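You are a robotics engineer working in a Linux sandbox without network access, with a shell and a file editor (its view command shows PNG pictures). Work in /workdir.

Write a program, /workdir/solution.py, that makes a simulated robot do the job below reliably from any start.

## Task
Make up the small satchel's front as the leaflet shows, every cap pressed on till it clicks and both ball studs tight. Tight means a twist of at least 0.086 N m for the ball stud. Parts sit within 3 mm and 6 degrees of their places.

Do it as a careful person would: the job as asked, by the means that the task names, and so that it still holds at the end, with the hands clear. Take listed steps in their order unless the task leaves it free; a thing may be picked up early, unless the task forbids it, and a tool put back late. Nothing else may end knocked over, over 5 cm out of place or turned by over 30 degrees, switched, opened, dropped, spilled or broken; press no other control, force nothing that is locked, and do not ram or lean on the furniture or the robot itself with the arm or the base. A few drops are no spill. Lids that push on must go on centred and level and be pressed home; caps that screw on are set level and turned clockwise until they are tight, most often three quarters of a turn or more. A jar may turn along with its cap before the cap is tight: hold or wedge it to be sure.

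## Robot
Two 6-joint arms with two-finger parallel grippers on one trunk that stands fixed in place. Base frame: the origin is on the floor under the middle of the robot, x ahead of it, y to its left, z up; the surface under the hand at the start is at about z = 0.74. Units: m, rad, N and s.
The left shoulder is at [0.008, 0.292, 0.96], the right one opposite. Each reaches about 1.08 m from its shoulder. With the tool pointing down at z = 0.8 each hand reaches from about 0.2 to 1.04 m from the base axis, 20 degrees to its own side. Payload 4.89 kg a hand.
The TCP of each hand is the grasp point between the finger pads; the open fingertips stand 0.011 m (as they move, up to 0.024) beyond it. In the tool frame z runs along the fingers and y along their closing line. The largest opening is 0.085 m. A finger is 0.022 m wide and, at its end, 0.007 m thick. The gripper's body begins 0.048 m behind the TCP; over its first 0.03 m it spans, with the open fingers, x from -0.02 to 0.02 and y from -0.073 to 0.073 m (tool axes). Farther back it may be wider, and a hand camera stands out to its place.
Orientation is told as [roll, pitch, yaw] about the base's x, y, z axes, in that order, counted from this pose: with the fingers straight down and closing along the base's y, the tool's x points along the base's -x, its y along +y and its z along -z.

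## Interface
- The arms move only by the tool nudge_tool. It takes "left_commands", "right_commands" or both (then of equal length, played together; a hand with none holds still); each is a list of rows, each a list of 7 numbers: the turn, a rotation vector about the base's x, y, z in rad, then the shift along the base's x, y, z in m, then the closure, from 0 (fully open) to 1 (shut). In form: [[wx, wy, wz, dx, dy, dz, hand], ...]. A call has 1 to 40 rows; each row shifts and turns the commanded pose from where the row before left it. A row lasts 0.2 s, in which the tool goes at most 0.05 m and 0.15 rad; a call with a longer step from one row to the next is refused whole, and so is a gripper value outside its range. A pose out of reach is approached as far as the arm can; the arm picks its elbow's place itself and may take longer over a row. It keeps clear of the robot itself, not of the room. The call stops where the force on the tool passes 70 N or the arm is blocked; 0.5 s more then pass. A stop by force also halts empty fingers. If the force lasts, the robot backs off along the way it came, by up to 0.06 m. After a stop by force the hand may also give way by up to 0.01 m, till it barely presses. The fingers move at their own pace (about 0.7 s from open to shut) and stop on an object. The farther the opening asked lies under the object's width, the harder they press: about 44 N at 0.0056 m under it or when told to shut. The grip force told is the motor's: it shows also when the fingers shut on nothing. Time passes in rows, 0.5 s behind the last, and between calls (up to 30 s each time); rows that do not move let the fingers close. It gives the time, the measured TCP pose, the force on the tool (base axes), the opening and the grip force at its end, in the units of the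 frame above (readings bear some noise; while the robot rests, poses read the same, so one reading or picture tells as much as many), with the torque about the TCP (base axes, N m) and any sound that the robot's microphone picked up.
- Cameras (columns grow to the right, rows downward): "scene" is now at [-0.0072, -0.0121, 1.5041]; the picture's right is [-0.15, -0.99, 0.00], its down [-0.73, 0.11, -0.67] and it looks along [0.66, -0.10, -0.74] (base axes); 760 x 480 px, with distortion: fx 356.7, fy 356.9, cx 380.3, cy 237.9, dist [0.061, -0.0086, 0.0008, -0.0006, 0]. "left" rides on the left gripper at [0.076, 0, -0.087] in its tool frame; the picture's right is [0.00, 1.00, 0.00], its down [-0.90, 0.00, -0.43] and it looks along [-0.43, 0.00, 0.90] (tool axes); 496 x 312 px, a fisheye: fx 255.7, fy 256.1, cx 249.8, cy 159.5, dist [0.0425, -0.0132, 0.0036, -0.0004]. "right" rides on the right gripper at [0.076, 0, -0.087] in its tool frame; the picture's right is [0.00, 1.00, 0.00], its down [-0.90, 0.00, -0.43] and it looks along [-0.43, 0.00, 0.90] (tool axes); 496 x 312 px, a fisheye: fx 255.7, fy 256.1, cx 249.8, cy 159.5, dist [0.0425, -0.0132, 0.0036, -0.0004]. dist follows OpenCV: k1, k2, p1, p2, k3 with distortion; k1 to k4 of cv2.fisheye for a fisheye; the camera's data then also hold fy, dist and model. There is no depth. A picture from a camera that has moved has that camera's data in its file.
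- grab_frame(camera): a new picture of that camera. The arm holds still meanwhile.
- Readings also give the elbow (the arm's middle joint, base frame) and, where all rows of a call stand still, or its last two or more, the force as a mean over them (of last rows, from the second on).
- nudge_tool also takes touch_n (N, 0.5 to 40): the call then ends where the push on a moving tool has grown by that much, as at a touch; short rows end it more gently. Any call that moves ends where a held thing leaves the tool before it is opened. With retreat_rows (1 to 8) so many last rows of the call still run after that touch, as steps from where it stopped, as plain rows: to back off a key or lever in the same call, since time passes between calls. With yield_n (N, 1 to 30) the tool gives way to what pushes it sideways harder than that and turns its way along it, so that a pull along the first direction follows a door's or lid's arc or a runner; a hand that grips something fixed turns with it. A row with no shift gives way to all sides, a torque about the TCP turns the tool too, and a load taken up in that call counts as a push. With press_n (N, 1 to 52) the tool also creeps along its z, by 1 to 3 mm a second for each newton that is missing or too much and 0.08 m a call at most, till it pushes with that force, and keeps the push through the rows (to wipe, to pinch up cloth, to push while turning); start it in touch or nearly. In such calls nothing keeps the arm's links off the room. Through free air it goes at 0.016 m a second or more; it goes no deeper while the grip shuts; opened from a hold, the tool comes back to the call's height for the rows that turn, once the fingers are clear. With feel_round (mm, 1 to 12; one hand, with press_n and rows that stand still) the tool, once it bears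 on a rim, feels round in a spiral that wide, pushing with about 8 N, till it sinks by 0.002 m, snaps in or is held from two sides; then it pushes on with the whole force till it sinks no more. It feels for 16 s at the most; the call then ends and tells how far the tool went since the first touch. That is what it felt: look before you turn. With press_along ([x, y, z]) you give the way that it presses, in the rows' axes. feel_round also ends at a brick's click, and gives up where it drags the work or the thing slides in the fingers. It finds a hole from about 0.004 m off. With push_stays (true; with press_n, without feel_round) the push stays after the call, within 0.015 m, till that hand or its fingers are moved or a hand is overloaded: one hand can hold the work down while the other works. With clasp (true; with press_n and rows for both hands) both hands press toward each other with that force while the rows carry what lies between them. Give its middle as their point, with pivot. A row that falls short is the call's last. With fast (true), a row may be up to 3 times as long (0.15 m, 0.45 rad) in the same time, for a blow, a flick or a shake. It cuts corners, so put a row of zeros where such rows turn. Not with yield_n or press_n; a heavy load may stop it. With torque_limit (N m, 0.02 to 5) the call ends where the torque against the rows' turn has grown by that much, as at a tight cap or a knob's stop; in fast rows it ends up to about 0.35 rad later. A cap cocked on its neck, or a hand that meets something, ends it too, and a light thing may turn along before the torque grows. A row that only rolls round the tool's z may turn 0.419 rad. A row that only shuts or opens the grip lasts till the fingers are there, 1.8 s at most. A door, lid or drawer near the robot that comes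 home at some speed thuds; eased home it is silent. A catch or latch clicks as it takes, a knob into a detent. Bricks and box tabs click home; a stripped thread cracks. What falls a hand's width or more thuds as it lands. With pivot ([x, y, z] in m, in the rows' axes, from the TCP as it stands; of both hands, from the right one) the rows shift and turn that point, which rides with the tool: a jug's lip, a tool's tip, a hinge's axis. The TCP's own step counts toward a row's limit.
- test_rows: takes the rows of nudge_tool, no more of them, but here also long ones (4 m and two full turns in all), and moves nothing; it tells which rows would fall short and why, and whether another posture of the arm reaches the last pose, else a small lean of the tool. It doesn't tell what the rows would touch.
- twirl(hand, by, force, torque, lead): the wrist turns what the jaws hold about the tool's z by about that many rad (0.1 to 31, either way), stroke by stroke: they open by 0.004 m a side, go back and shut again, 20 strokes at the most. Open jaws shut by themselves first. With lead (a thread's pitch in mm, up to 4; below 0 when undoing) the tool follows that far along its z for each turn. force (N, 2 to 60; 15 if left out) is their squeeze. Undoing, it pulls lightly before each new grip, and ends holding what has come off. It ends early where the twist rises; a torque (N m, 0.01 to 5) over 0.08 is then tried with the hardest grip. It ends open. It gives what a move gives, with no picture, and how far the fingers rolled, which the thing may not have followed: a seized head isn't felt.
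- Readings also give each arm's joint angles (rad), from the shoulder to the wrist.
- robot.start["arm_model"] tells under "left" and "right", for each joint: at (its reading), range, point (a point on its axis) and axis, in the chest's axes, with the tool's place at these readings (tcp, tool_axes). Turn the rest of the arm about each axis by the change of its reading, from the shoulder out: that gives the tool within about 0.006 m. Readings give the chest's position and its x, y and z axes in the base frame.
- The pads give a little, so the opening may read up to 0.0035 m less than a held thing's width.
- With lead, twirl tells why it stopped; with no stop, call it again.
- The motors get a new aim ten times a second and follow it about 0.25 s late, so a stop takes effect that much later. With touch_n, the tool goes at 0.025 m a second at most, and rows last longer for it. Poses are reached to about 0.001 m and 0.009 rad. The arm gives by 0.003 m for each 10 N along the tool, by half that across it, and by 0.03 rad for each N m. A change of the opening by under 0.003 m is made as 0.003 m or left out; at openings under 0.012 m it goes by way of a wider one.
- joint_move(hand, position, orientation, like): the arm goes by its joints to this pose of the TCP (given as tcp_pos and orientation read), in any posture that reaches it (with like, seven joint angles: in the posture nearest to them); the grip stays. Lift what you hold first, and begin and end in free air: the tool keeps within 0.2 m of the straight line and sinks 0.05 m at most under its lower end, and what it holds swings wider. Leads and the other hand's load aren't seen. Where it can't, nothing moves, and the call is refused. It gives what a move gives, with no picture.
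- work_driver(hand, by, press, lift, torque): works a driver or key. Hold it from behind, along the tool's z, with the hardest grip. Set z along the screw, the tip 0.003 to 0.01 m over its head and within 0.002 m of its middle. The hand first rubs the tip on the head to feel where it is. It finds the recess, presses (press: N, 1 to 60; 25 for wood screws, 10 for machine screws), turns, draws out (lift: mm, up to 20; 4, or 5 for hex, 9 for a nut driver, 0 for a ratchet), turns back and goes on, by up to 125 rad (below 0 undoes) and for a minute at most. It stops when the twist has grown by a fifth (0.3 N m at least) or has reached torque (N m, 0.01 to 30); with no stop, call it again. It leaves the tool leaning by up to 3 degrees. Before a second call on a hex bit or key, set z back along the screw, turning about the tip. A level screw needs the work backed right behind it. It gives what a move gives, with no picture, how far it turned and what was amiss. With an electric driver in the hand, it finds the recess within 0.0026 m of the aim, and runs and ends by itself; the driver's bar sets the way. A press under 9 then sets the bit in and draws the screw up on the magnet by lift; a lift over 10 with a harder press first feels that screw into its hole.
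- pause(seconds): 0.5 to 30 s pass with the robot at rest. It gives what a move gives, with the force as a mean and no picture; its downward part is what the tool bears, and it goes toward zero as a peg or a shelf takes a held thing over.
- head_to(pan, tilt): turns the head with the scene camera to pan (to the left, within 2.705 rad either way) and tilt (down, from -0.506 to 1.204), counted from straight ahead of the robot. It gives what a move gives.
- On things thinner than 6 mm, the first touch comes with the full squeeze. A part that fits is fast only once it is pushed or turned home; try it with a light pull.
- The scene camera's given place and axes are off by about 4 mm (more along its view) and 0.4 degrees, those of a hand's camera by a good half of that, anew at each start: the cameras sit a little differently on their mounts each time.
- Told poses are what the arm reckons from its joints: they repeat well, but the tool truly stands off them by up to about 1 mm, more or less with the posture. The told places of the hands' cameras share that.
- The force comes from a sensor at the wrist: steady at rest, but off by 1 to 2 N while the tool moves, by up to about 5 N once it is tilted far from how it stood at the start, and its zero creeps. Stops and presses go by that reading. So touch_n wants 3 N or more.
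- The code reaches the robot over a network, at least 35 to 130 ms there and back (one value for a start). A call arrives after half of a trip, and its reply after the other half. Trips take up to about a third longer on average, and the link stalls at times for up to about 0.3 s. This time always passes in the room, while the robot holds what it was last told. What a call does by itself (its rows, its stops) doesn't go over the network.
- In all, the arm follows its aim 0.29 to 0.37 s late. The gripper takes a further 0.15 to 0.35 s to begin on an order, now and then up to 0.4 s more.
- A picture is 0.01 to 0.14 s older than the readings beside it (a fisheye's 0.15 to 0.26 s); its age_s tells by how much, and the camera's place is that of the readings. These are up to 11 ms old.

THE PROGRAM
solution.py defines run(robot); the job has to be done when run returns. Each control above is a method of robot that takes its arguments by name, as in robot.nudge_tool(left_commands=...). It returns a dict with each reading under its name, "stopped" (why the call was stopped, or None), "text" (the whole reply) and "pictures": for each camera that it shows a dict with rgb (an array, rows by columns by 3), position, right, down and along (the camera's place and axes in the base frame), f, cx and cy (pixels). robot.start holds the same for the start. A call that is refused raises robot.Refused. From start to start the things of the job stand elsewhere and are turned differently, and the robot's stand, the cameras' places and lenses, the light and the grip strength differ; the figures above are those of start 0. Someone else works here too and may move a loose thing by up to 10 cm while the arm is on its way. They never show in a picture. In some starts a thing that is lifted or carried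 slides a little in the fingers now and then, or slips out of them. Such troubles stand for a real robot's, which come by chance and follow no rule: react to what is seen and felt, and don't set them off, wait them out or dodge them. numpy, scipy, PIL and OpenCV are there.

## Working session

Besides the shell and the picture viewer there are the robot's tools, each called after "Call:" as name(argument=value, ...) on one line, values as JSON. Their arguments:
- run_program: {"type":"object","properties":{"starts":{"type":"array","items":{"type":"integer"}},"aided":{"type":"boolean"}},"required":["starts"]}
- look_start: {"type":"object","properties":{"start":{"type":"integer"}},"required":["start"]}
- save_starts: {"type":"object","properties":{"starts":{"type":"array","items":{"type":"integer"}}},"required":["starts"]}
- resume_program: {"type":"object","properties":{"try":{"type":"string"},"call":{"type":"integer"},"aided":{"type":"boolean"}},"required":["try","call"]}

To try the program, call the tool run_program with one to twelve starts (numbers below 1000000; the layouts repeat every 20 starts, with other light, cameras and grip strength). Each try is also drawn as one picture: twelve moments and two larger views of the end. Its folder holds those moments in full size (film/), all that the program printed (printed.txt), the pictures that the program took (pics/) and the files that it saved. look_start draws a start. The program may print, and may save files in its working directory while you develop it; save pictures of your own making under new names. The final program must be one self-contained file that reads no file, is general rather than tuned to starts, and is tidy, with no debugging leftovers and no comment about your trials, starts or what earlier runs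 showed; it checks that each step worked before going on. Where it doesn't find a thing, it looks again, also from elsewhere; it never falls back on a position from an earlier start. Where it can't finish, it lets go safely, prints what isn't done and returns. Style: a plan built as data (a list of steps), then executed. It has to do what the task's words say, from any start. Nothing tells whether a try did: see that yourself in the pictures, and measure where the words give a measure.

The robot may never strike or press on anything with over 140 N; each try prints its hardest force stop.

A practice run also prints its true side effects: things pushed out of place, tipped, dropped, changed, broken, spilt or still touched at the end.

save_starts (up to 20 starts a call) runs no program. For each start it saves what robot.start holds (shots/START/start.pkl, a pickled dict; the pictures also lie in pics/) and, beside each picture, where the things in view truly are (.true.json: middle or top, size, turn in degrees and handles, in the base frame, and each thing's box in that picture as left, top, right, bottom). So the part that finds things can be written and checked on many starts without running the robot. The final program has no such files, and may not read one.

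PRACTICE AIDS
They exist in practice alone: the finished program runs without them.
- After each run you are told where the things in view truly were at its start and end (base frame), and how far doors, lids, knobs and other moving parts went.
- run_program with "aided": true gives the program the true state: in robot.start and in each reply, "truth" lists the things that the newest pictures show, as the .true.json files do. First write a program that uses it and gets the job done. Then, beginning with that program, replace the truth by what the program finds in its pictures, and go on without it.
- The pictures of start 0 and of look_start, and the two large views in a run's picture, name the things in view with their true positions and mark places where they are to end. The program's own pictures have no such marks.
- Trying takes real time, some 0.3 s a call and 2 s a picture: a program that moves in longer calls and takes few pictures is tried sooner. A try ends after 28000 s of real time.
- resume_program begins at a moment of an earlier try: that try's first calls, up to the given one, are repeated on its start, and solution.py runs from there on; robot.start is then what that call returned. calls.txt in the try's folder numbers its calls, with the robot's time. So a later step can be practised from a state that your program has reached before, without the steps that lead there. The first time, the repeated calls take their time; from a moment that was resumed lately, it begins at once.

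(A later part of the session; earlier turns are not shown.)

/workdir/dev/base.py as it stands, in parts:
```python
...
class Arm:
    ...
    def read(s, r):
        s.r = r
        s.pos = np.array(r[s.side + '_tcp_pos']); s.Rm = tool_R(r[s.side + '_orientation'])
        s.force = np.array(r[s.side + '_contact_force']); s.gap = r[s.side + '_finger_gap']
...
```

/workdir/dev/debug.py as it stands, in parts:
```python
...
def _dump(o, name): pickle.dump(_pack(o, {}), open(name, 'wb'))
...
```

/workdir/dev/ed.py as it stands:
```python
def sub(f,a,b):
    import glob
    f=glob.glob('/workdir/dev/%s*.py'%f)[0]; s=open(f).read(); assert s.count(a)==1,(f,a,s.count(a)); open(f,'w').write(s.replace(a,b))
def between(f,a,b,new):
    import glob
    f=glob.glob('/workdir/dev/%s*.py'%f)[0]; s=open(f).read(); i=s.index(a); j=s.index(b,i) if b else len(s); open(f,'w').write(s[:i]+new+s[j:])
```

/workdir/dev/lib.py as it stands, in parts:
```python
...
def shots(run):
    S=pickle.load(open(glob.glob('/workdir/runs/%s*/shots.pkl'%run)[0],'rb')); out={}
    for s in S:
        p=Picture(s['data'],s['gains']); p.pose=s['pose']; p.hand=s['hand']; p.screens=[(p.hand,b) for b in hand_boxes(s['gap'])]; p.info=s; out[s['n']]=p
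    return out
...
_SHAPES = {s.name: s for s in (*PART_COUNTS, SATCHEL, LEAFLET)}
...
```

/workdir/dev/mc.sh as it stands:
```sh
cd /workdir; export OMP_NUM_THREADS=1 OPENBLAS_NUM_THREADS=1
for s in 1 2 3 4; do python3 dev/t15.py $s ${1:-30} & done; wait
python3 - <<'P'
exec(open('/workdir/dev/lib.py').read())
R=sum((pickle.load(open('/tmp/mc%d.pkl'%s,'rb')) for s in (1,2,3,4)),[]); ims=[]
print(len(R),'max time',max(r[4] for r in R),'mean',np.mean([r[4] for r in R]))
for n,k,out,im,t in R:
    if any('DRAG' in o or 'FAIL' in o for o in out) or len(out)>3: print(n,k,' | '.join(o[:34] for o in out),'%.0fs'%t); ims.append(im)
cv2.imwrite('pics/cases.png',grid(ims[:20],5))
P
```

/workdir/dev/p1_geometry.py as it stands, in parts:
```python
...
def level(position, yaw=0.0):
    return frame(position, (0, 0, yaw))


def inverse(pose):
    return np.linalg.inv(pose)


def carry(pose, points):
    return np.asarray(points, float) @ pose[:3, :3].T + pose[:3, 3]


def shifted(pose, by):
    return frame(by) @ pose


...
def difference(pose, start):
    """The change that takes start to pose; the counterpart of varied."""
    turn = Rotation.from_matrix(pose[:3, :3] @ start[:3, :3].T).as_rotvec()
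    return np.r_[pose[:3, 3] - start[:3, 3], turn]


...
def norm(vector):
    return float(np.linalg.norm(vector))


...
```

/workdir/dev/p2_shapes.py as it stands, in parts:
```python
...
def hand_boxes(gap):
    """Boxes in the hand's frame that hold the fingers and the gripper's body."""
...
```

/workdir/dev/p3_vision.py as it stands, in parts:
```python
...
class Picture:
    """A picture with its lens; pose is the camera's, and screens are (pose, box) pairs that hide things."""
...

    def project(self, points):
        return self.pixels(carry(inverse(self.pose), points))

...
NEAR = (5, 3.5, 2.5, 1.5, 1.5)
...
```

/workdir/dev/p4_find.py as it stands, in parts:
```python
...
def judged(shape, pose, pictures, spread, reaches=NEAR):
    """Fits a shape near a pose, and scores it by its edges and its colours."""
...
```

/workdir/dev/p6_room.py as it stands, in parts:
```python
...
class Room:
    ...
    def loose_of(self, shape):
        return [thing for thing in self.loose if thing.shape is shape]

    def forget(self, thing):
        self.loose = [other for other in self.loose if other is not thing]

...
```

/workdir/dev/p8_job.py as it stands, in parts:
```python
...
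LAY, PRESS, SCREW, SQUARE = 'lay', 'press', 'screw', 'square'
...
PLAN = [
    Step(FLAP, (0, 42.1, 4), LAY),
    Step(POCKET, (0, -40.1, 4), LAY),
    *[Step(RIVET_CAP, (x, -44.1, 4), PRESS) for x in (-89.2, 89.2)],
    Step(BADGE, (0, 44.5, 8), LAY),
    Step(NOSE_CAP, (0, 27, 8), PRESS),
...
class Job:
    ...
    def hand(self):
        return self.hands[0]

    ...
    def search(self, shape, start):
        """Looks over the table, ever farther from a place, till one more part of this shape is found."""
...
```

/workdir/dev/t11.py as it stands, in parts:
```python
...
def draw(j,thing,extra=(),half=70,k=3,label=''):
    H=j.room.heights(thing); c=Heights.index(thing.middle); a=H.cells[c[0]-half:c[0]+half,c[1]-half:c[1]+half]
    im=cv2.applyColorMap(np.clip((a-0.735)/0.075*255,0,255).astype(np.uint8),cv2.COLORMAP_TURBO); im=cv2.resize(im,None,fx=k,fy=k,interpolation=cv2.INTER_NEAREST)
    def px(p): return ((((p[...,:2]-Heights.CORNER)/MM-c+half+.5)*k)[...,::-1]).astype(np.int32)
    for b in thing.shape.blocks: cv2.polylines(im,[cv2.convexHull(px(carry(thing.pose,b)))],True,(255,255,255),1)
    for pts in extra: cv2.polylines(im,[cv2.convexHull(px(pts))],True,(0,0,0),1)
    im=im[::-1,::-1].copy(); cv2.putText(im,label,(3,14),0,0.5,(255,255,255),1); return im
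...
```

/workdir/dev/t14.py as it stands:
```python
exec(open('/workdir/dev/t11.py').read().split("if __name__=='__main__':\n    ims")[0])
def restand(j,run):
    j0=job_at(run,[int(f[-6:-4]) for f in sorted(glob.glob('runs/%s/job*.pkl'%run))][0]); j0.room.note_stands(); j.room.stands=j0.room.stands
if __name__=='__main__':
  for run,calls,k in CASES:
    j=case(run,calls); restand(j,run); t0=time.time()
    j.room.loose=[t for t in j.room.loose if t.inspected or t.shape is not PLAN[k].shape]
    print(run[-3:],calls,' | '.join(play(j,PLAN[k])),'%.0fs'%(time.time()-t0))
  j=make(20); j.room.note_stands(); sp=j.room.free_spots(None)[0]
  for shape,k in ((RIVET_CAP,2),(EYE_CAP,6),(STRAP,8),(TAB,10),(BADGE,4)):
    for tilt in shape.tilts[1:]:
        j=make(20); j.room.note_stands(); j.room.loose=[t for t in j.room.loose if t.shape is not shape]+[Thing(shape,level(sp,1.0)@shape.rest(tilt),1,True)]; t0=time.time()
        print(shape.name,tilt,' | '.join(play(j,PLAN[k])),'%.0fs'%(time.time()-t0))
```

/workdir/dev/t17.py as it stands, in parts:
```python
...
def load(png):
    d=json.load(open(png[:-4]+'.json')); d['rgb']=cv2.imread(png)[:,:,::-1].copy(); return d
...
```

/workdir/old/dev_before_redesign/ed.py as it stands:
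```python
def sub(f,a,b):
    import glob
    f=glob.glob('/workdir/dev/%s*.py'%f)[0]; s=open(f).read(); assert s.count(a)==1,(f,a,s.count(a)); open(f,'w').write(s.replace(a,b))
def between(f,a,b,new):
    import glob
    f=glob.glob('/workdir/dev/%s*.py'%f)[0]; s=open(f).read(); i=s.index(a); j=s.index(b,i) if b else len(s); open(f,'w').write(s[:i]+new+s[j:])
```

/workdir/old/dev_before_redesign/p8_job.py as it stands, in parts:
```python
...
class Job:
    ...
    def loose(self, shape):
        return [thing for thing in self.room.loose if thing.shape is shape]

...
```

```bash
cd /workdir; g(){ grep -A$3 "p$2\] *judged in check_load" runs/$1/log.txt | cut -c1-170 | head -$4; echo; }; g 030_start65 30 7 10;  g 030_start65 36 7 10; g 030_start65 60 7 10; g 030_start60 51 7 10; g 029_start47 48 14 16; g 029_start52 45 5 7; g 029_start52 15 5 7;  g 029_start57 49 5 7; grep "=calibrate" runs/030_start6[057]/log.txt | cut -c1-200
```

```text
[ 116  261.9 p30]    judged in check_load nose cap(648.7 -36.8 800.8 y42.7 t0.0) s0.77 col 1.00 d [-0.13 -0.05 -0.13  0.    0.   -0.  ]
[ 116  261.9 p30]    judged in check_load nose cap(649.5 -36.8 800.2 y42.7 t0.0) s0.81 col 1.00 d [ 0.66 -0.06 -0.72  0.    0.   -0.  ]
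[ 116  261.9 p30]   =check_load gap 12.4 grip 35 load (-7.3 -0.1 -24.7 y43.1 t20.2)
[ 116  261.9 p30]   =check_satchel True (620.5 -35.1 782.0 y-92.2 t0.0)
[ 122  272.3 p30]   =feel 5.7 xy [-0.25  0.51] F[0.8 0.6 2.5] (4,)
[ 123  273.7 p30]   =feel 5.7 xy [0.15 0.31] F[0.8 0.  3.1] (7,)
[ 123  273.7 p30]   refind_satchel
[ 125  276.7 p31]     judged in check_load nose cap(609.8 -21.6 926.8 y-8.7 t20.0) s0.85 col 1.00 d [ 0.01  0.08  0.05 -0.   -0.    0.  ]
[ 125  276.7 p31]     judged in check_load nose cap(609.7 -21.5 927.1 y-8.7 t20.0) s0.86 col 1.00 d [-0.1   0.23  0.35 -0.   -0.    0.  ]

[ 136  293.3 p36]    judged in check_load nose cap(649.3 -36.5 800.2 y42.7 t0.3) s0.77 col 1.00 d [ 0.15  0.01 -0.11  0.    0.   -0.  ]
[ 136  293.3 p36]    judged in check_load nose cap(650.0 -36.6 799.6 y42.7 t0.3) s0.81 col 1.00 d [ 0.88 -0.03 -0.68  0.    0.   -0.  ]
[ 136  293.3 p36]   =check_load gap 12.4 grip 35 load (-7.2 -0.1 -24.9 y43.1 t20.2)
[ 136  293.3 p36]   =check_satchel True (620.5 -35.2 782.0 y-92.2 t0.0)
[ 138  297.3 p36]   =feel 5.0 xy [-0.24 -0.23] F[0.3 0.2 3.1] (4,)
[ 139  299.1 p36]   =feel 4.9 xy [ 0.16 -0.13] F[ 0.8 -0.2  2.7] (7,)
[ 140  300.7 p36]  =set_gap asked 18.4 gap 17.9 grip 0 F[ 0.5 -0.1  1.8]
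[ 141  302.4 p36]  press_home nose cap(647.5 -36.2 790.0 y-92.2 t0.0) s1.00
[ 143  306.3 p36]   =feel 3.4 xy [ 0.82 -0.11] F[-0.1 -0.3  1.6] ()

[ 287  566.8 p60]    judged in check_load rivet cap(668.6 -92.8 801.1 y-77.5 t0.4) s0.40 col 1.00 d [ 1.22 -0.78  0.01  0.    0.    0.  ]
[ 287  566.8 p60]    judged in check_load rivet cap(669.1 -92.7 801.1 y-77.5 t0.4) s0.38 col 1.00 d [ 1.68 -0.64 -0.06  0.    0.   -0.  ]
[ 287  566.8 p60]   =check_load gap 13.6 grip 35 load (-4.5 -1.5 -24.7 y-75.1 t6.2)
[ 287  566.8 p60]   =check_satchel True (622.0 -35.1 782.0 y-92.2 t0.0)
[ 290  572.3 p60]   =feel 5.4 xy [0.11 0.53] F[ 0.  -0.3  1. ] (4,)
[ 291  573.7 p60]   =feel 5.2 xy [0.31 0.53] F[-0.3  0.   1.6] (7,)
[ 291  573.7 p60]   refind_satchel
[ 293  577.3 p61]     judged in check_load rivet cap(611.8 -22.6 927.2 y-126.5 t6.0) s0.67 col 1.00 d [ 0.55  1.27 -0.03  0.    0.    0.  ]
[ 293  577.3 p61]     judged in check_load rivet cap(610.5 -25.9 927.2 y-126.5 t6.0) s0.39 col 0.87 d [-0.68 -2.05 -0.   -0.    0.   -0.  ]

[ 230  416.4 p51]    judged in check_load rivet cap(739.5 -82.5 801.3 y2.7 t0.1) s0.56 col 1.00 d [-0.   -0.14  0.05  0.   -0.   -0.  ]
[ 230  416.4 p51]    judged in check_load rivet cap(741.3 -84.2 801.3 y2.7 t0.1) s0.48 col 0.94 d [ 1.78 -1.88  0.08  0.    0.   -0.  ]
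[ 230  416.4 p51]   =check_load gap 14.0 grip 19 load (-0.6 -0.1 -25.4 y-0.0 t0.3)
[ 230  416.4 p51]   =check_satchel True (693.8 -137.9 782.0 y-87.3 t0.0)
[ 236  425.8 p51]   =feel 5.3 xy [-0.39 -0.44] F[ 0.  -0.9  0.5] (4,)
[ 237  427.2 p51]   =feel 4.1 xy [ 0.11 -0.34] F[-0.9 -1.1  1.5] (7,)
[ 238  430.3 p51]      > nudge_tool ['heard: snap'] stopped in row 12 (right hand): the force on the tool changed by as much as was asked; the commanded pose now lies on 
[ 238  430.3 p51]  =feel 9.7 xy [0.7 0.6] F[ 1.6 -0.7  0.2] (15, 0.0012)
[ 239  431.7 p51]  =set_gap asked 20.0 gap 19.6 grip 0 F[-0.3 -1.  -0.2]

[ 227  449.7 p48]    judged in check_load ring tab(751.3 -123.9 810.1 y-90.1 t0.3) s0.03 col 0.55 d [ 0.14 -0.04  0.01  0.43 -0.16  1.01]
[ 227  449.7 p48]    judged in check_load ring tab(747.3 -124.2 808.9 y-90.0 t1.5) s0.51 col 0.92 d [-3.9  -0.31 -1.18  4.22 29.35  3.68]
[ 227  449.7 p48]   =check_load gap 20.1 grip 17 load (-9.8 0.1 -19.6 y-89.7 t1.7)
[ 227  449.7 p48]   =check_satchel True (703.1 -33.7 782.0 y-90.1 t0.0)
[ 229  451.2 p49]    judged in check_load ring tab(751.5 -122.9 810.2 y-90.0 t0.1) s0.54 col 0.91 d [ 0.02 -0.06 -0.06  0.55  0.28 -0.08]
[ 229  451.2 p49]    judged in check_load ring tab(751.6 -122.9 810.0 y-89.9 t0.2) s0.54 col 0.91 d [ 0.16 -0.04 -0.29  4.03 -2.9   2.44]
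[ 229  451.2 p49]   =check_load gap 20.1 grip 17 load (-9.7 0.1 -19.7 y-89.7 t1.7)
[ 229  451.2 p49]   =check_satchel True (703.3 -33.9 782.0 y-90.2 t0.0)
[ 234  460.2 p49]   =feel 10.1 xy [ 0.14 -0.06] F[-0.4  0.  -1. ] (4,)
[ 235  462.4 p49]   =feel 2.8 xy [0.14 0.24] F[-0.9  0.5  3.3] (7,)
[ 236  463.7 p49]  =set_gap asked 26.1 gap 26.4 grip 0 F[-0.4  0.3  0.9]
[ 237  465.3 p49]  confirm lay the ring tab at (89.2, 48.1) mm
[ 238  465.3 p50]   =check_satchel True (703.4 -34.0 782.0 y-90.1 t0.0)
[ 238  465.3 p50]   judged in confirm ring tab(751.8 -123.5 791.1 y-90.5 t0.4) s0.76 col 1.00 d [ 0.41 -0.2   1.05  0.79 -6.73 -7.2 ]
[ 238  465.3 p50]  ====== 12 press the rivet cap at (-54.1, 48.1) mm cpu 89 real 976
[ 238  465.3 p50]  =choose Move right rivet cap(618.2 -396.4 755.0 y0.0 t0.0) s0.60 c2.3 hand(614.2 -389.5 780.3 y-60.0 t0.0) -> (743.5 20.0 815.3 y-0.1 t0.0) final cpu 9

[ 229  428.7 p45]    judged in check_load ring tab(740.9 35.0 810.7 y-88.3 t0.3) s0.59 col 1.00 d [-0.51 -0.31  0.13  0.64 -4.33 -1.8 ]
[ 229  428.7 p45]    judged in check_load ring tab(740.6 35.0 811.1 y-88.4 t0.2) s0.60 col 1.00 d [-0.82 -0.27  0.54  0.66 -2.64 -4.15]
[ 229  428.7 p45]   =check_load gap 19.8 grip 18 load (-6.2 -0.1 -18.5 y-89.8 t0.1)
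[ 229  428.7 p45]   =check_satchel True (696.9 -55.1 782.0 y-87.9 t0.0)
[ 231  432.5 p45]   =feel 10.0 xy [0.04 0.05] F[-0.8 -0.3 -0.1] (4,)
[ 232  434.6 p45]   =feel 3.1 xy [-0.36  0.15] F[-1.9  1.   5.6] (7,)
[ 233  436.2 p45]  =set_gap asked 25.8 gap 25.9 grip 0 F[-0.2  0.1 -0.3]

[  38  122.1 p15]    judged in check_load flap panel(739.7 -54.2 806.1 y-88.1 t0.3) s0.76 col 1.00 d [ 0.58  0.74 -0.28 -2.69  0.94 -3.92]
[  38  122.1 p15]    judged in check_load flap panel(739.7 -54.2 806.1 y-88.1 t0.2) s0.76 col 1.00 d [ 0.6   0.74 -0.29 -2.79  3.02 -3.93]
[  38  122.1 p15]   =check_load gap 56.0 grip 19 load (-0.9 -0.0 -15.5 y-0.0 t0.3)
[  38  122.1 p15]   =check_satchel True (696.0 -55.3 782.0 y-88.0 t0.0)
[  44  131.5 p15]   =feel 14.0 xy [ 0.21 -0.12] F[-0.5  0.9 -0.2] (4,)
[  45  133.9 p15]   =feel 1.6 xy [0.71 0.08] F[-0.5  0.8  2.8] (7,)
[  46  135.4 p15]  =set_gap asked 62.0 gap 62.7 grip 1 F[-0.8 -0.3  0.8]

[ 218  460.1 p49]    judged in check_load ring tab(837.6 -140.6 811.2 y-88.8 t0.3) s0.59 col 0.90 d [-0.2  -0.03  0.04  4.82 -0.71 -4.26]
[ 218  460.1 p49]    judged in check_load ring tab(837.5 -140.6 811.2 y-88.7 t1.2) s0.63 col 0.92 d [-0.35 -0.02  0.11 20.62  0.51 -3.42]
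[ 218  460.1 p49]   =check_load gap 20.1 grip 17 load (-12.9 -0.2 -18.6 y-90.6 t29.5)
[ 218  460.1 p49]   =check_satchel True (787.6 -52.3 782.0 y-88.6 t0.0)
[ 224  471.3 p49]   =feel 9.2 xy [ 0.33 -0.37] F[ 0.4 -0.3 -0.4] (4,)
[ 225  473.4 p49]   =feel 1.5 xy [0.43 0.13] F[ 2.9 -0.6  1.6] (7,)
[ 226  475.0 p49]  =set_gap asked 26.1 gap 26.1 grip 0 F[ 0.4 -0.1  1.6]

runs/030_start60/log.txt:[   9   18.0 p4]  =calibrate left mount [ 1.3   0.9   1.65  0.49 -5.    0.61] rise 0.6 sat (697.8 -138.6 782.0 y-87.5 t0.0)
runs/030_start60/log.txt:[  22   66.7 p10]  =calibrate right mount [ 0.07 -1.83 -4.26  4.89 -0.73  7.22] rise -1.0 sat (696.9 -138.2 782.0 y-87.3 t0.0)
runs/030_start65/log.txt:[   9   17.6 p4]  =calibrate left mount [-1.04  1.64  0.64  1.96  4.44  4.84] rise 1.4 sat (621.0 -35.7 782.0 y-92.0 t0.0)
runs/030_start65/log.txt:[  22   68.5 p10]  =calibrate right mount [ 1.78  1.33 -2.46  1.   -0.09  0.85] rise 0.0 sat (622.0 -35.3 782.0 y-92.1 t0.0)
runs/030_start67/log.txt:[   9   17.5 p4]  =calibrate left mount [-0.26 -1.16  1.31  4.33  0.68 -0.02] rise 1.2 sat (703.7 -34.0 782.0 y-89.9 t0.0)
runs/030_start67/log.txt:[  22   69.1 p10]  =calibrate right mount [ 0.61 -0.87 -0.09  9.04  2.47  5.72] rise -0.9 sat (704.5 -33.7 782.0 y-89.9 t0.0)
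```

```bash
cd /workdir; cat dev/t15.py; cat dev/t7.py | head -50
```

```text
# Monte Carlo of flat-lying drops
exec(open('/workdir/dev/t14.py').read().split("if __name__=='__main__':\n  for")[0])
def solid(room,without):
    r=copy(room); r.loose=[t for t in room.loose if t is not without]; H=r.heights()
    r2=copy(r); r2.loose=[t for t in r.loose if not (isinstance(t.shape,Plate) and abs(t.floor-RISER)<MM)]
    return H,r2.heights()
def trial(n,k,rng):
    j=make(n); room=j.room; room.note_stands()
    for step in PLAN[:k]:
        t=min(room.loose_of(step.shape),key=lambda t:norm(t.middle-room.satchel[:3,3])); room.forget(t); room.fitted.append((step.shape,step.seat))
    step=PLAN[k]; shape=step.shape; t=min(room.loose_of(shape),key=lambda t:norm(t.middle-room.satchel[:3,3])); room.forget(t)
    H,low=solid(room,None); F=room.floors(); seat=(room.satchel@step.seat)[:3,3]
    for _ in range(300):
        tilt=rng.choice(shape.tilts) if shape not in (FLAP,POCKET) else 0
        p=t.middle+(seat-t.middle)*rng.uniform(0,1)+rng.normal(0,0.015,3); yaw=rng.uniform(-3,3) if shape not in(FLAP,POCKET,STRAP) else yaw_of(t.pose)+rng.normal(0,0.3)
        def place(p):
            z=float(F.at(p)); T=level((p[0],p[1],z),yaw)@shape.rest(tilt); th=Thing(shape,T,0.7,True)
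            pts=np.vstack([th.points,carry(T,shape.inner)]); top=pts[:,2].max()
            ok=np.all((low if top<RISER else H).at(pts)<=np.maximum(pts[:,2],z)+1e-4) and np.mean(F.at(pts)>z-1e-4)>0.7
            return th if ok else None
        th=place(p)
        if th is None: continue
        if rng.uniform()<0.6:
            d=unit(rng.normal(0,1,3)*(1,1,0))*MM
            for i in range(30):
                p=p+d; t2=place(p)
                if t2 is None: break
                th=t2
        break
    if th is None: return None
    room.loose.append(th); j.hands=j.hands if t.middle[1]>room.satchel[1,3] else j.hands[::-1]
    keep=_pack(j,{}) if 0 else None
    im=draw(j,th,label='%d/%d %s t%d'%(n,k,shape.name,tilt),half=60,k=2)
    room.loose=[x for x in room.loose if x.inspected or x.shape is not shape]
    t0=time.time(); out=play(j,step)
    return out,im,time.time()-t0
if __name__=='__main__':
    seed=int(sys.argv[1]); rng=np.random.default_rng(seed); res=[]
    for i in range(int(sys.argv[2])):
        n=int(rng.choice([20,21,22,23,24,25,26,27,28,29,31,33,36,37,39])); k=int(rng.integers(2,20)); r=trial(n,k,rng)
        if r: res.append((n,k,*r))
    pickle.dump(res,open('/tmp/mc%d.pkl'%seed,'wb'))
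# offline planner test
exec(open('/workdir/dev/lib.py').read())
class R: pass
def make(n):
    r=R(); r.start=pickle.load(open('shots/%d/start.pkl'%(n%20),'rb')); job=Job(r); job.room=_load('dev/room%d.pkl'%n)
    return job
def brief(m):
    if isinstance(m,Drag): return 'DRAG %s %s way %s'%(m.thing.shape.name,m.hand.side[0],np.round(m.way[:2]*1e3))
    P=m.thing.pose@m.grasp.pose; G=m.goal@m.grasp.pose
    return '%s%s %s c%.1f l%.0f y%.0f>%.0f%s'%(m.thing.shape.name.split()[0][:4],{0:'',90:'S',180:'D'}[m.thing.resting_tilt],m.hand.side[0],m.cost,m.grasp.lean,np.degrees(yaw_of(P)),np.degrees(yaw_of(G)),'' if m.final else ' STAGE(t%.0f part %.0f drop %.0f)'%(np.degrees(tilt_of(G)),np.degrees(tilt_of(m.goal)),(Thing(m.thing.shape,m.goal).floor-TABLE)*1e3))
def play(job,step):
    room=job.room; out=[]
    for k in range(6):
        try: m=job.choose(step)
        except Trouble as e: out.append('FAIL %s'%step.shape.name); break
        out.append(brief(m))
        if m.hand is not job.hand: job.hands.reverse()
        if isinstance(m,Drag):
            if m.thing.shape is SATCHEL: room.satchel=shifted(room.satchel,m.way)
            else: m.thing.pose=shifted(m.thing.pose,m.way)
            continue
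        room.forget(m.thing); shape=m.thing.shape
        if m.final: break
        t=Thing(shape,m.goal); tilt=0 if tilt_of(t.pose)<1.3 and (isinstance(t.shape,Plate) or tilt_of(t.pose)<1.0) else t.resting_tilt
        t.pose=t.turned((np.radians(tilt)-tilt_of(t.pose))*unit(np.cross(UP,t.pose[:3,2]))); t.pose=lifted(t.pose,TABLE-t.floor); t.inspected=True
        room.loose.append(t)
    return out
if __name__=='__main__':
  for n in map(int,sys.argv[1:]):
    job=make(n); room=job.room; out=[]; t00=time.time()
    for step in [s for s in PLAN if s.action!=SQUARE]:
        out+=[o for o in play(job,step) if 'STAGE' in o or 'FAIL' in o or 'DRAG' in o or float(o.split(' c')[1].split()[0])>4]
        room.fitted.append((step.shape,step.seat))
    print(n,'%.0fs'%(time.time()-t00),' | '.join(out),flush=True)
```

```bash
cd /workdir; nproc; python3 - <<'E'
s=open('dev/t15.py').read()
s=s.replace("""    for step in PLAN[:k]:
        t=min""","""    for step in [x for x in PLAN[:k] if x.action!=SQUARE]:
        t=min""")
s=s.replace("step=PLAN[k]; shape=step.shape; t=min(room.loose_of(shape),key=lambda t:norm(t.middle-room.satchel[:3,3])); room.forget(t)","step=PLAN[k]; shape=step.shape; t=min(room.loose_of(shape),key=lambda t:norm(t.middle-room.satchel[:3,3])); room.forget(t)")
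s=s.replace("p=t.middle+(seat-t.middle)*rng.uniform(0,1)+rng.normal(0,0.015,3);","p=carry(room.satchel,rng.uniform(-1,1,3)*(0.111,0.078,0)) if os.environ.get('TOP') else t.middle+(seat-t.middle)*rng.uniform(0,1)+rng.normal(0,0.015,3);")
s=s.replace("k=int(rng.integers(2,20))","k=int(rng.choice([2,3,4,5,6,7,8,9,10,11,12,13,15,17,18,19]))")
s=s.replace("""    im=draw(j,th""","""    _dump(j.room.loose[-1],'/tmp/last.pkl')
    im=draw(j,th""")
open('dev/t15.py','w').write(s)
E
time TOP=1 bash dev/mc.sh 45
```

```text
2
180 max time 42.60354423522949 mean 7.009168699052599
27 17 FAIL rivet cap 2s
22 17 FAIL rivet cap 9s
36 17 FAIL rivet cap 2s
25 13 FAIL rivet cap 12s
25 15 DRAG rivet cap r way [-44. -41.] | riveS r c15.3 l-15 y-76>75 STAGE(t | rive r c0.0 l0 y0>-2 10s
23 9 DRAG closing strap r way [-2. 40.] | clos r c1.1 l0 y17>2 5s
25 19 DRAG silver concho r way [-14.  15 | silv r c1.7 l0 y-14>-2 27s
22 15 DRAG rivet cap r way [-43. -42.] | riveS r c15.1 l-15 y-11>75 STAGE(t | rive r c0.0 l0 y0>-0 10s
25 15 FAIL rivet cap 2s
24 17 DRAG rivet cap r way [-13.  15.] | riveS r c20.2 l38 y69>-0 STAGE(t38 | rive r c0.0 l0 y-0>-5 3s
26 18 FAIL silver concho 23s
39 18 FAIL silver concho 24s
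real	6m4.179s
user	11m16.059s
sys	0m12.545s
```

View /workdir/pics/cases.png

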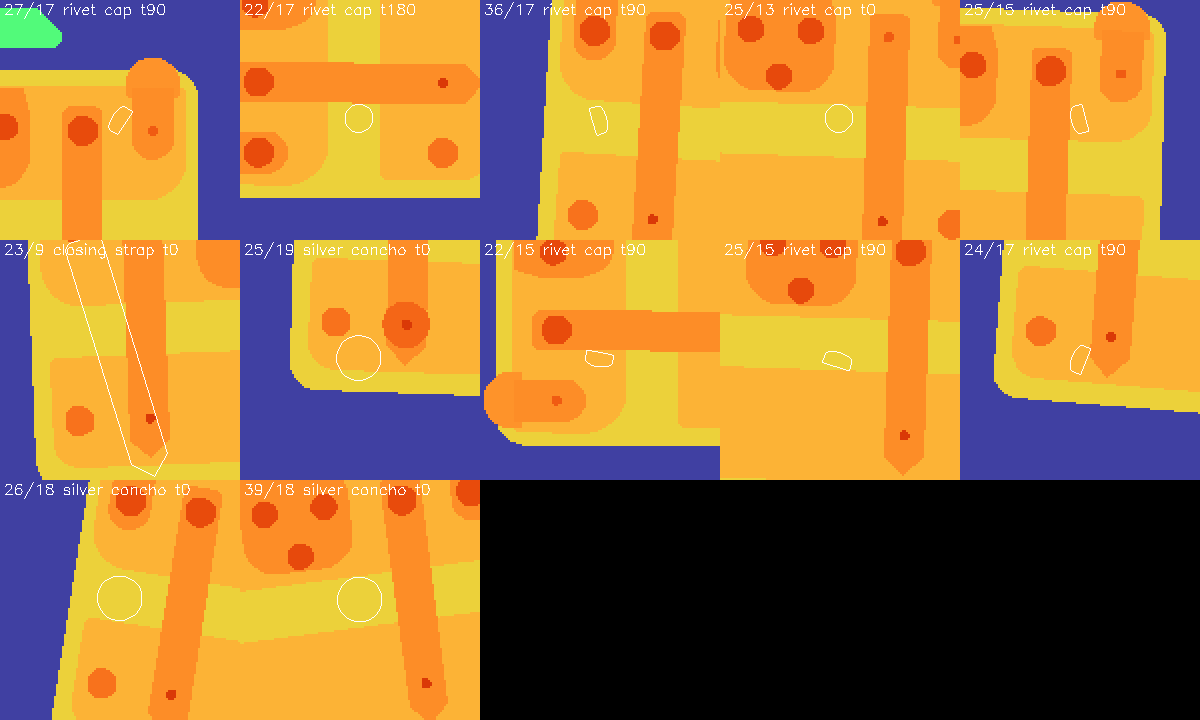

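```bash
cd /workdir; export OMP_NUM_THREADS=1 OPENBLAS_NUM_THREADS=1; python3 - <<'E'
exec(open('/workdir/dev/ed.py').read())
sub('p3',"""    def project(self, points):
""","""    def told_in(self, pose):
        \"\"\"The same picture with its camera and screens told in the frame of this pose.\"\"\"
        other, back = copy(self), inverse(pose)
        other.pose, other.screens = back @ self.pose, [(back @ at, box) for at, box in self.screens]
        return other

    def project(self, points):
""")
E
cat > dev/t28.py <<'E'
# in-hand readings on logged pictures
exec(open('/workdir/dev/lib.py').read())
import re
out=[]
for f in sorted(glob.glob('runs/029_*/log.txt')+glob.glob('runs/030_*/log.txt')):
    L=open(f).read().splitlines(); run=f.split('/')[1]; S=None
    for i,l in enumerate(L):
        if 'judged in check_load' in l and 'judged in check_load' in L[i+1]:
            m=re.search(r'p(\d+)\].*check_load (.*)\((.*)\) s([\d.]+) col ([\d.]+) d \[(.*)\]',l); shape=_SHAPES[m[2]]
            if not any('put_on' in x for x in L[i-1:i]): continue
            S=S or {s['n']:s for s in pickle.load(open('runs/%s/shots.pkl'%run,'rb'))}
            v=[float(x.lstrip('yt')) for x in m[3].split()]; d=np.array(m[6].split(),float)
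            pose=level((np.array(v[:3])-d[:3])*1e-3,np.radians(v[3])-d[5]*1e-3)
            fe=next((re.search(r'=feel (\S+)',x)[1] for x in L[i+2:i+6] if '=feel' in x),'nan')
            out.append(dict(run=run,n=int(m[1]),shape=m[2],pose=pose,shot={k:x for k,x in S[int(m[1])].items() if k!='truth'},score=float(m[4]),d=d,feel=float(fe)))
pickle.dump(out,open('/tmp/held.pkl','wb')); print(len(out))
E
python3 dev/t28.py
cat > dev/t29.py <<'E'
exec(open('/workdir/dev/lib.py').read())
C=pickle.load(open('/tmp/held.pkl','rb')); R=[]
def pic(s):
    p=Picture(s['data'],s['gains']); p.pose=s['pose']; p.hand=s['hand']; p.screens=[(p.hand,b) for b in hand_boxes(s['gap'])]; return p
if __name__=='__main__':
  for c in C:
    shape=_SHAPES[c['shape']]
    if not isinstance(shape,Turned): continue
    p=pic(c['shot']); q=p.told_in(p.hand); load=inverse(p.hand)@c['pose']; y0=load[1,3]; load[1,3]=0; down=-p.hand[2,:3]
    r=[judged(shape,shifted(load,down*z*1e-3),[q],[1.5,0.08,0.08,0,0,0],NEAR[1:]) for z in (0,2.5,5,7.5)]
    R.append((c,y0*1e3,[(t.score,*(difference(t.pose,load)[:3]*1e3)) for t in r],(c['d'][:3]@p.hand[:3,:3])))
  for name in sorted({r[0]['shape'] for r in R}):
    X=[r for r in R if r[0]['shape']==name]; A=np.array([r[2][0] for r in X]); O=np.array([r[3] for r in X])
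    pc=lambda a:np.percentile(a,[0,3,25,50,75,97,100])
    print(name,len(X),'\n score',pc(A[:,0]),'old',pc([r[0]['score'] for r in X]),'\n dx',pc(A[:,1]),'old',pc(O[:,0]),'\n y',pc(A[:,2]),'old',pc(O[:,1]+[r[1] for r in X]),'\n gain',pc([max(x[0] for x in r[2][1:])-r[2][0][0] for r in X]))
    for c,y0,r,o in X:
        if r[0][0]<0.33 or abs(r[0][1])>1.1 or max(x[0] for x in r[1:])>r[0][0]+0.04: print('    ',c['run'],c['n'],'feel',c['feel'],'old %.2f'%c['score'],' | '.join('%.2f dx%.1f'%(x[0],x[1]) for x in r))
E
python3 dev/t29.py
```

```text
486
ball stud 49 
 score [0.17 0.25 0.5  0.56 0.58 0.65 0.66] old [0.15 0.3  0.5  0.56 0.59 0.64 0.66] 
 dx [-1.13 -0.62 -0.19 -0.05  0.07  1.2   1.49] old [-1.11 -0.52 -0.14 -0.04  0.18  1.14  1.22] 
 y [-0.05 -0.02 -0.01 -0.01 -0.    0.02  0.03] old [-1.11 -0.4  -0.2  -0.1  -0.02  0.2   0.38] 
 gain [-0.41 -0.36 -0.16 -0.14 -0.07  0.1   0.16]
     029_start47 99 feel 12.1 old 0.15 0.17 dx-1.1 | 0.16 dx0.3 | 0.18 dx-0.1 | 0.30 dx-0.8
     029_start49 79 feel 4.5 old 0.24 0.23 dx1.5 | 0.39 dx-0.2 | 0.37 dx1.2 | 0.15 dx-0.4
     030_start58 134 feel 2.6 old 0.47 0.45 dx1.2 | 0.12 dx-0.0 | 0.22 dx-0.9 | 0.20 dx-1.0
     030_start62 122 feel 6.0 old 0.62 0.58 dx1.2 | 0.10 dx-0.2 | 0.23 dx-1.7 | 0.19 dx0.4
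     030_start62 133 feel 12.0 old 0.37 0.27 dx-0.0 | 0.32 dx0.5 | 0.30 dx-1.6 | 0.31 dx-0.4
eye cap 48 
 score [0.42 0.47 0.58 0.66 0.74 0.82 0.85] old [0.41 0.43 0.59 0.66 0.73 0.83 0.85] 
 dx [-0.74 -0.57 -0.18  0.02  0.29  0.54  0.56] old [-0.85 -0.54 -0.17  0.04  0.27  0.47  0.55] 
 y [-0.02 -0.02 -0.01 -0.    0.    0.01  0.01] old [-0.69 -0.4  -0.13 -0.05  0.07  0.25  0.33] 
 gain [-0.67 -0.57 -0.11 -0.06 -0.    0.08  0.09]
     029_start46 33 feel 2.8 old 0.80 0.76 dx-0.4 | 0.83 dx1.4 | 0.15 dx-0.8 | 0.17 dx0.3
     029_start51 33 feel 2.0 old 0.44 0.46 dx-0.0 | 0.55 dx1.8 | 0.15 dx-0.3 | 0.13 dx0.8
     029_start53 36 feel 2.6 old 0.58 0.57 dx0.0 | 0.64 dx1.5 | 0.17 dx-0.8 | 0.15 dx0.5
     030_start59 36 feel 2.7 old 0.41 0.49 dx0.3 | 0.54 dx1.8 | 0.20 dx-0.8 | 0.19 dx0.5
     030_start67 33 feel 2.9 old 0.43 0.42 dx-0.2 | 0.48 dx1.6 | 0.10 dx-0.9 | 0.10 dx0.0
     030_start68 38 feel 2.1 old 0.57 0.56 dx0.1 | 0.65 dx2.0 | 0.13 dx-0.3 | 0.10 dx0.8
nose cap 24 
 score [0.37 0.39 0.58 0.68 0.8  0.86 0.88] old [0.38 0.39 0.58 0.72 0.8  0.87 0.89] 
 dx [-0.51 -0.4  -0.16  0.02  0.09  0.51  0.54] old [-0.5  -0.34 -0.19  0.05  0.12  0.55  0.72] 
 y [-0.02 -0.02 -0.01 -0.01  0.    0.01  0.01] old [-0.27 -0.25 -0.15 -0.03  0.04  0.11  0.14] 
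 gain [-0.64 -0.59 -0.11 -0.01  0.03  0.1   0.11]
     029_start46 30 feel 2.9 old 0.67 0.67 dx0.1 | 0.71 dx1.9 | 0.06 dx-1.4 | 0.05 dx-0.1
     029_start47 30 feel 3.2 old 0.47 0.46 dx0.0 | 0.56 dx2.0 | 0.54 dx3.8 | 0.46 dx5.7
     030_start58 82 feel 3.3 old 0.80 0.80 dx0.3 | 0.85 dx2.2 | 0.10 dx-1.3 | 0.10 dx0.3
     030_start60 30 feel 2.8 old 0.73 0.66 dx-0.3 | 0.77 dx1.7 | 0.14 dx-0.9 | 0.11 dx0.5
     030_start69 30 feel 2.8 old 0.82 0.81 dx0.0 | 0.86 dx1.6 | 0.22 dx-1.7 | 0.28 dx-0.5
rivet cap 146 
 score [0.   0.34 0.52 0.6  0.67 0.75 0.79] old [0.   0.33 0.51 0.61 0.67 0.76 0.79] 
 dx [-0.67 -0.31 -0.01  0.2   0.44  0.75  1.1 ] old [-1.96 -0.32 -0.    0.19  0.43  0.8   1.24] 
 y [-0.03 -0.02 -0.01 -0.    0.    0.01  0.02] old [-1.47 -0.39 -0.11 -0.06  0.03  0.18  0.26] 
 gain [-0.61 -0.55 -0.37 -0.15 -0.09  0.01  0.09]
     029_start49 54 feel 2.2 old 0.35 0.32 dx0.7 | 0.05 dx0.9 | 0.14 dx-0.0 | 0.13 dx0.8
     030_start59 64 feel 2.7 old 0.33 0.33 dx0.6 | 0.35 dx2.3 | 0.05 dx-0.1 | 0.06 dx0.3
     030_start62 73 feel nan old 0.00 0.00 dx-0.2 | 0.00 dx-0.6 | 0.00 dx0.6 | 0.00 dx1.6
     030_start65 57 feel 2.3 old 0.34 0.34 dx0.5 | 0.43 dx2.3 | 0.09 dx0.3 | 0.14 dx0.2
     030_start65 71 feel 2.8 old 0.55 0.54 dx1.1 | 0.46 dx3.1 | 0.13 dx1.4 | 0.13 dx3.3
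     030_start68 84 feel 4.5 old 0.24 0.32 dx0.7 | 0.09 dx0.3 | 0.18 dx-0.3 | 0.15 dx1.0
silver concho 46 
 score [0.18 0.55 0.67 0.73 0.76 0.79 0.79] old [0.48 0.55 0.67 0.73 0.76 0.79 0.8 ] 
 dx [-0.42 -0.31  0.03  0.15  0.37  0.59  0.7 ] old [-0.47 -0.32  0.01  0.12  0.29  0.68  2.08] 
 y [-0.05 -0.03 -0.02 -0.01  0.    0.02  0.03] old [-0.23 -0.19 -0.07 -0.04  0.01  0.13  0.16] 
 gain [-0.56 -0.55 -0.49 -0.45 -0.15 -0.07  0.01]
     030_start65 82 feel 1.5 old 0.48 0.18 dx0.5 | 0.18 dx2.1 | 0.05 dx1.0 | 0.03 dx1.2
```

```bash
cd /workdir; export OMP_NUM_THREADS=1 OPENBLAS_NUM_THREADS=1; python3 - <<'E'
import glob,re
import numpy as np
V=[];D=[]
for f in sorted(glob.glob('runs/02[5-9]_*/log.txt')+glob.glob('runs/030_*/log.txt')):
    L=open(f).read().splitlines()
    for i,l in enumerate(L):
        if 'judged in check_load ball stud' in l and 'judged in check_load' in L[i+1] and '=feel' in L[i+4]:
            a,b=[(float(re.search(r' s([\d.]+) col',x)[1]),np.array(re.search(r'd \[(.*)\]',x)[1].split(),float)) for x in L[i:i+2]]
            dz=(b if b[0]>a[0]+0.08 else a)[1][2]; V.append(round(float(re.search(r'=feel (\S+)',L[i+4])[1])-dz,1))
        if 'judged in spotted' in l and 'pick' in L[i-1]:
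            d=np.array(re.search(r'd \[(.*)\]',l)[1].split(),float); s=float(re.search(r' s([\d.]+) col',l)[1]); D.append((np.linalg.norm(d[:2]),s,f[5:16],l[17:90]))
print(sorted(V))
print(np.percentile([d[0] for d in D],[50,90,97,99]))
for d in sorted(D)[-25:]: print('%.1f'%d[0],*d[1:])
E
```

```text
[np.float64(2.5), np.float64(4.1), np.float64(4.2), np.float64(4.2), np.float64(4.4), np.float64(4.5), np.float64(4.5), np.float64(4.6), np.float64(4.6), np.float64(4.6), np.float64(4.6), np.float64(4.7), np.float64(4.7), np.float64(4.7), np.float64(4.7), np.float64(4.7), np.float64(4.7), np.float64(4.7), np.float64(4.8), np.float64(4.8), np.float64(4.8), np.float64(4.8), np.float64(4.9), np.float64(5.0), np.float64(5.0), np.float64(5.0), np.float64(5.0), np.float64(5.0), np.float64(5.1), np.float64(5.1), np.float64(5.1), np.float64(5.1), np.float64(5.1), np.float64(5.3), np.float64(5.4), np.float64(5.4), np.float64(5.4), np.float64(5.4), np.float64(5.4), np.float64(5.4), np.float64(5.5), np.float64(5.6), np.float64(5.6), np.float64(5.7), np.float64(6.1), np.float64(6.2), np.float64(7.5), np.float64(10.2), np.float64(11.2), np.float64(12.0), np.float64(12.1)]
[0.52787307 1.2379997  1.85170511 2.3516632 ]
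1.8 0.68 027_start13    judged in spotted rivet cap(584.5 -379.9 754.9 y0.0 t0.0) s0.68 col 1.
1.8 0.03 027_start13    judged in spotted cat badge(696.0 107.5 760.9 y-84.9 t0.0) s0.03 col 0
1.8 0.7 029_start47    judged in spotted pocket panel(550.8 247.1 761.2 y-99.5 t0.0) s0.70 co
1.8 0.73 029_start46    judged in spotted cat badge(746.5 122.8 761.0 y-105.7 t0.0) s0.73 col 
1.9 0.74 029_start48    judged in spotted pocket panel(475.6 201.9 760.7 y-74.2 t0.0) s0.74 co
1.9 0.84 029_start47    judged in spotted flap panel(639.9 232.3 761.4 y-99.5 t0.0) s0.84 col 
1.9 0.75 027_start13    judged in spotted pocket panel(572.3 251.2 761.1 y-103.4 t0.0) s0.75 c
2.1 0.82 030_start69    judged in spotted flap panel(645.9 249.6 761.6 y-97.0 t0.0) s0.82 col 
2.1 0.79 029_start46    judged in spotted ring tab(716.2 50.1 761.4 y-105.7 t0.0) s0.79 col 1.
2.1 0.77 030_start58    judged in spotted ring tab(675.0 193.2 761.7 y-91.5 t0.0) s0.77 col 1.
2.1 0.0 030_start65    judged in spotted ball stud(783.5 -357.5 756.2 y26.5 t90.0) s0.00 col 
2.1 0.8 029_start56    judged in spotted flap panel(730.9 124.7 761.5 y-78.7 t0.0) s0.80 col 
2.2 0.07 027_start13    judged in spotted closing strap(691.9 -269.3 760.9 y-70.3 t0.0) s0.07 
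2.2 0.76 029_start54    judged in spotted rivet cap(436.7 -511.3 755.0 y0.0 t0.0) s0.76 col 1.
2.2 0.12 027_start13 ]   judged in spotted closing strap(718.8 -293.8 752.1 y-71.5 t0.0) s0.12
2.2 0.86 029_start46    judged in spotted flap panel(648.2 149.6 761.4 y-105.7 t0.0) s0.86 col
2.3 0.72 030_start69    judged in spotted pocket panel(556.8 261.0 761.7 y-97.0 t0.0) s0.72 co
2.3 0.78 030_start64    judged in spotted ring tab(791.4 39.8 761.2 y-94.7 t0.0) s0.78 col 1.0
2.4 0.0 027_start13    judged in spotted rivet cap(445.2 -454.7 755.0 y5.7 t0.0) s0.00 col 0.
2.9 0.75 030_start63    judged in spotted ring tab(688.6 146.9 761.4 y-102.0 t0.0) s0.75 col 1
3.8 0.03 027_start12    judged in spotted cat badge(638.6 244.5 760.2 y-65.7 t0.0) s0.03 col 0
3.8 0.0 027_start12    judged in spotted rivet cap(497.4 -310.0 755.1 y5.7 t0.0) s0.00 col 0.
4.2 0.79 027_start12 ]   judged in spotted ring tab(758.3 199.7 761.6 y-105.9 t0.0) s0.79 col 
4.5 0.47 030_start68    judged in spotted rivet cap(583.6 -427.1 748.2 y0.0 t0.0) s0.47 col 1.
8.7 0.25 027_start12 ]   judged in spotted flap panel(561.5 184.6 752.9 y74.0 t180.0) s0.25 co
```

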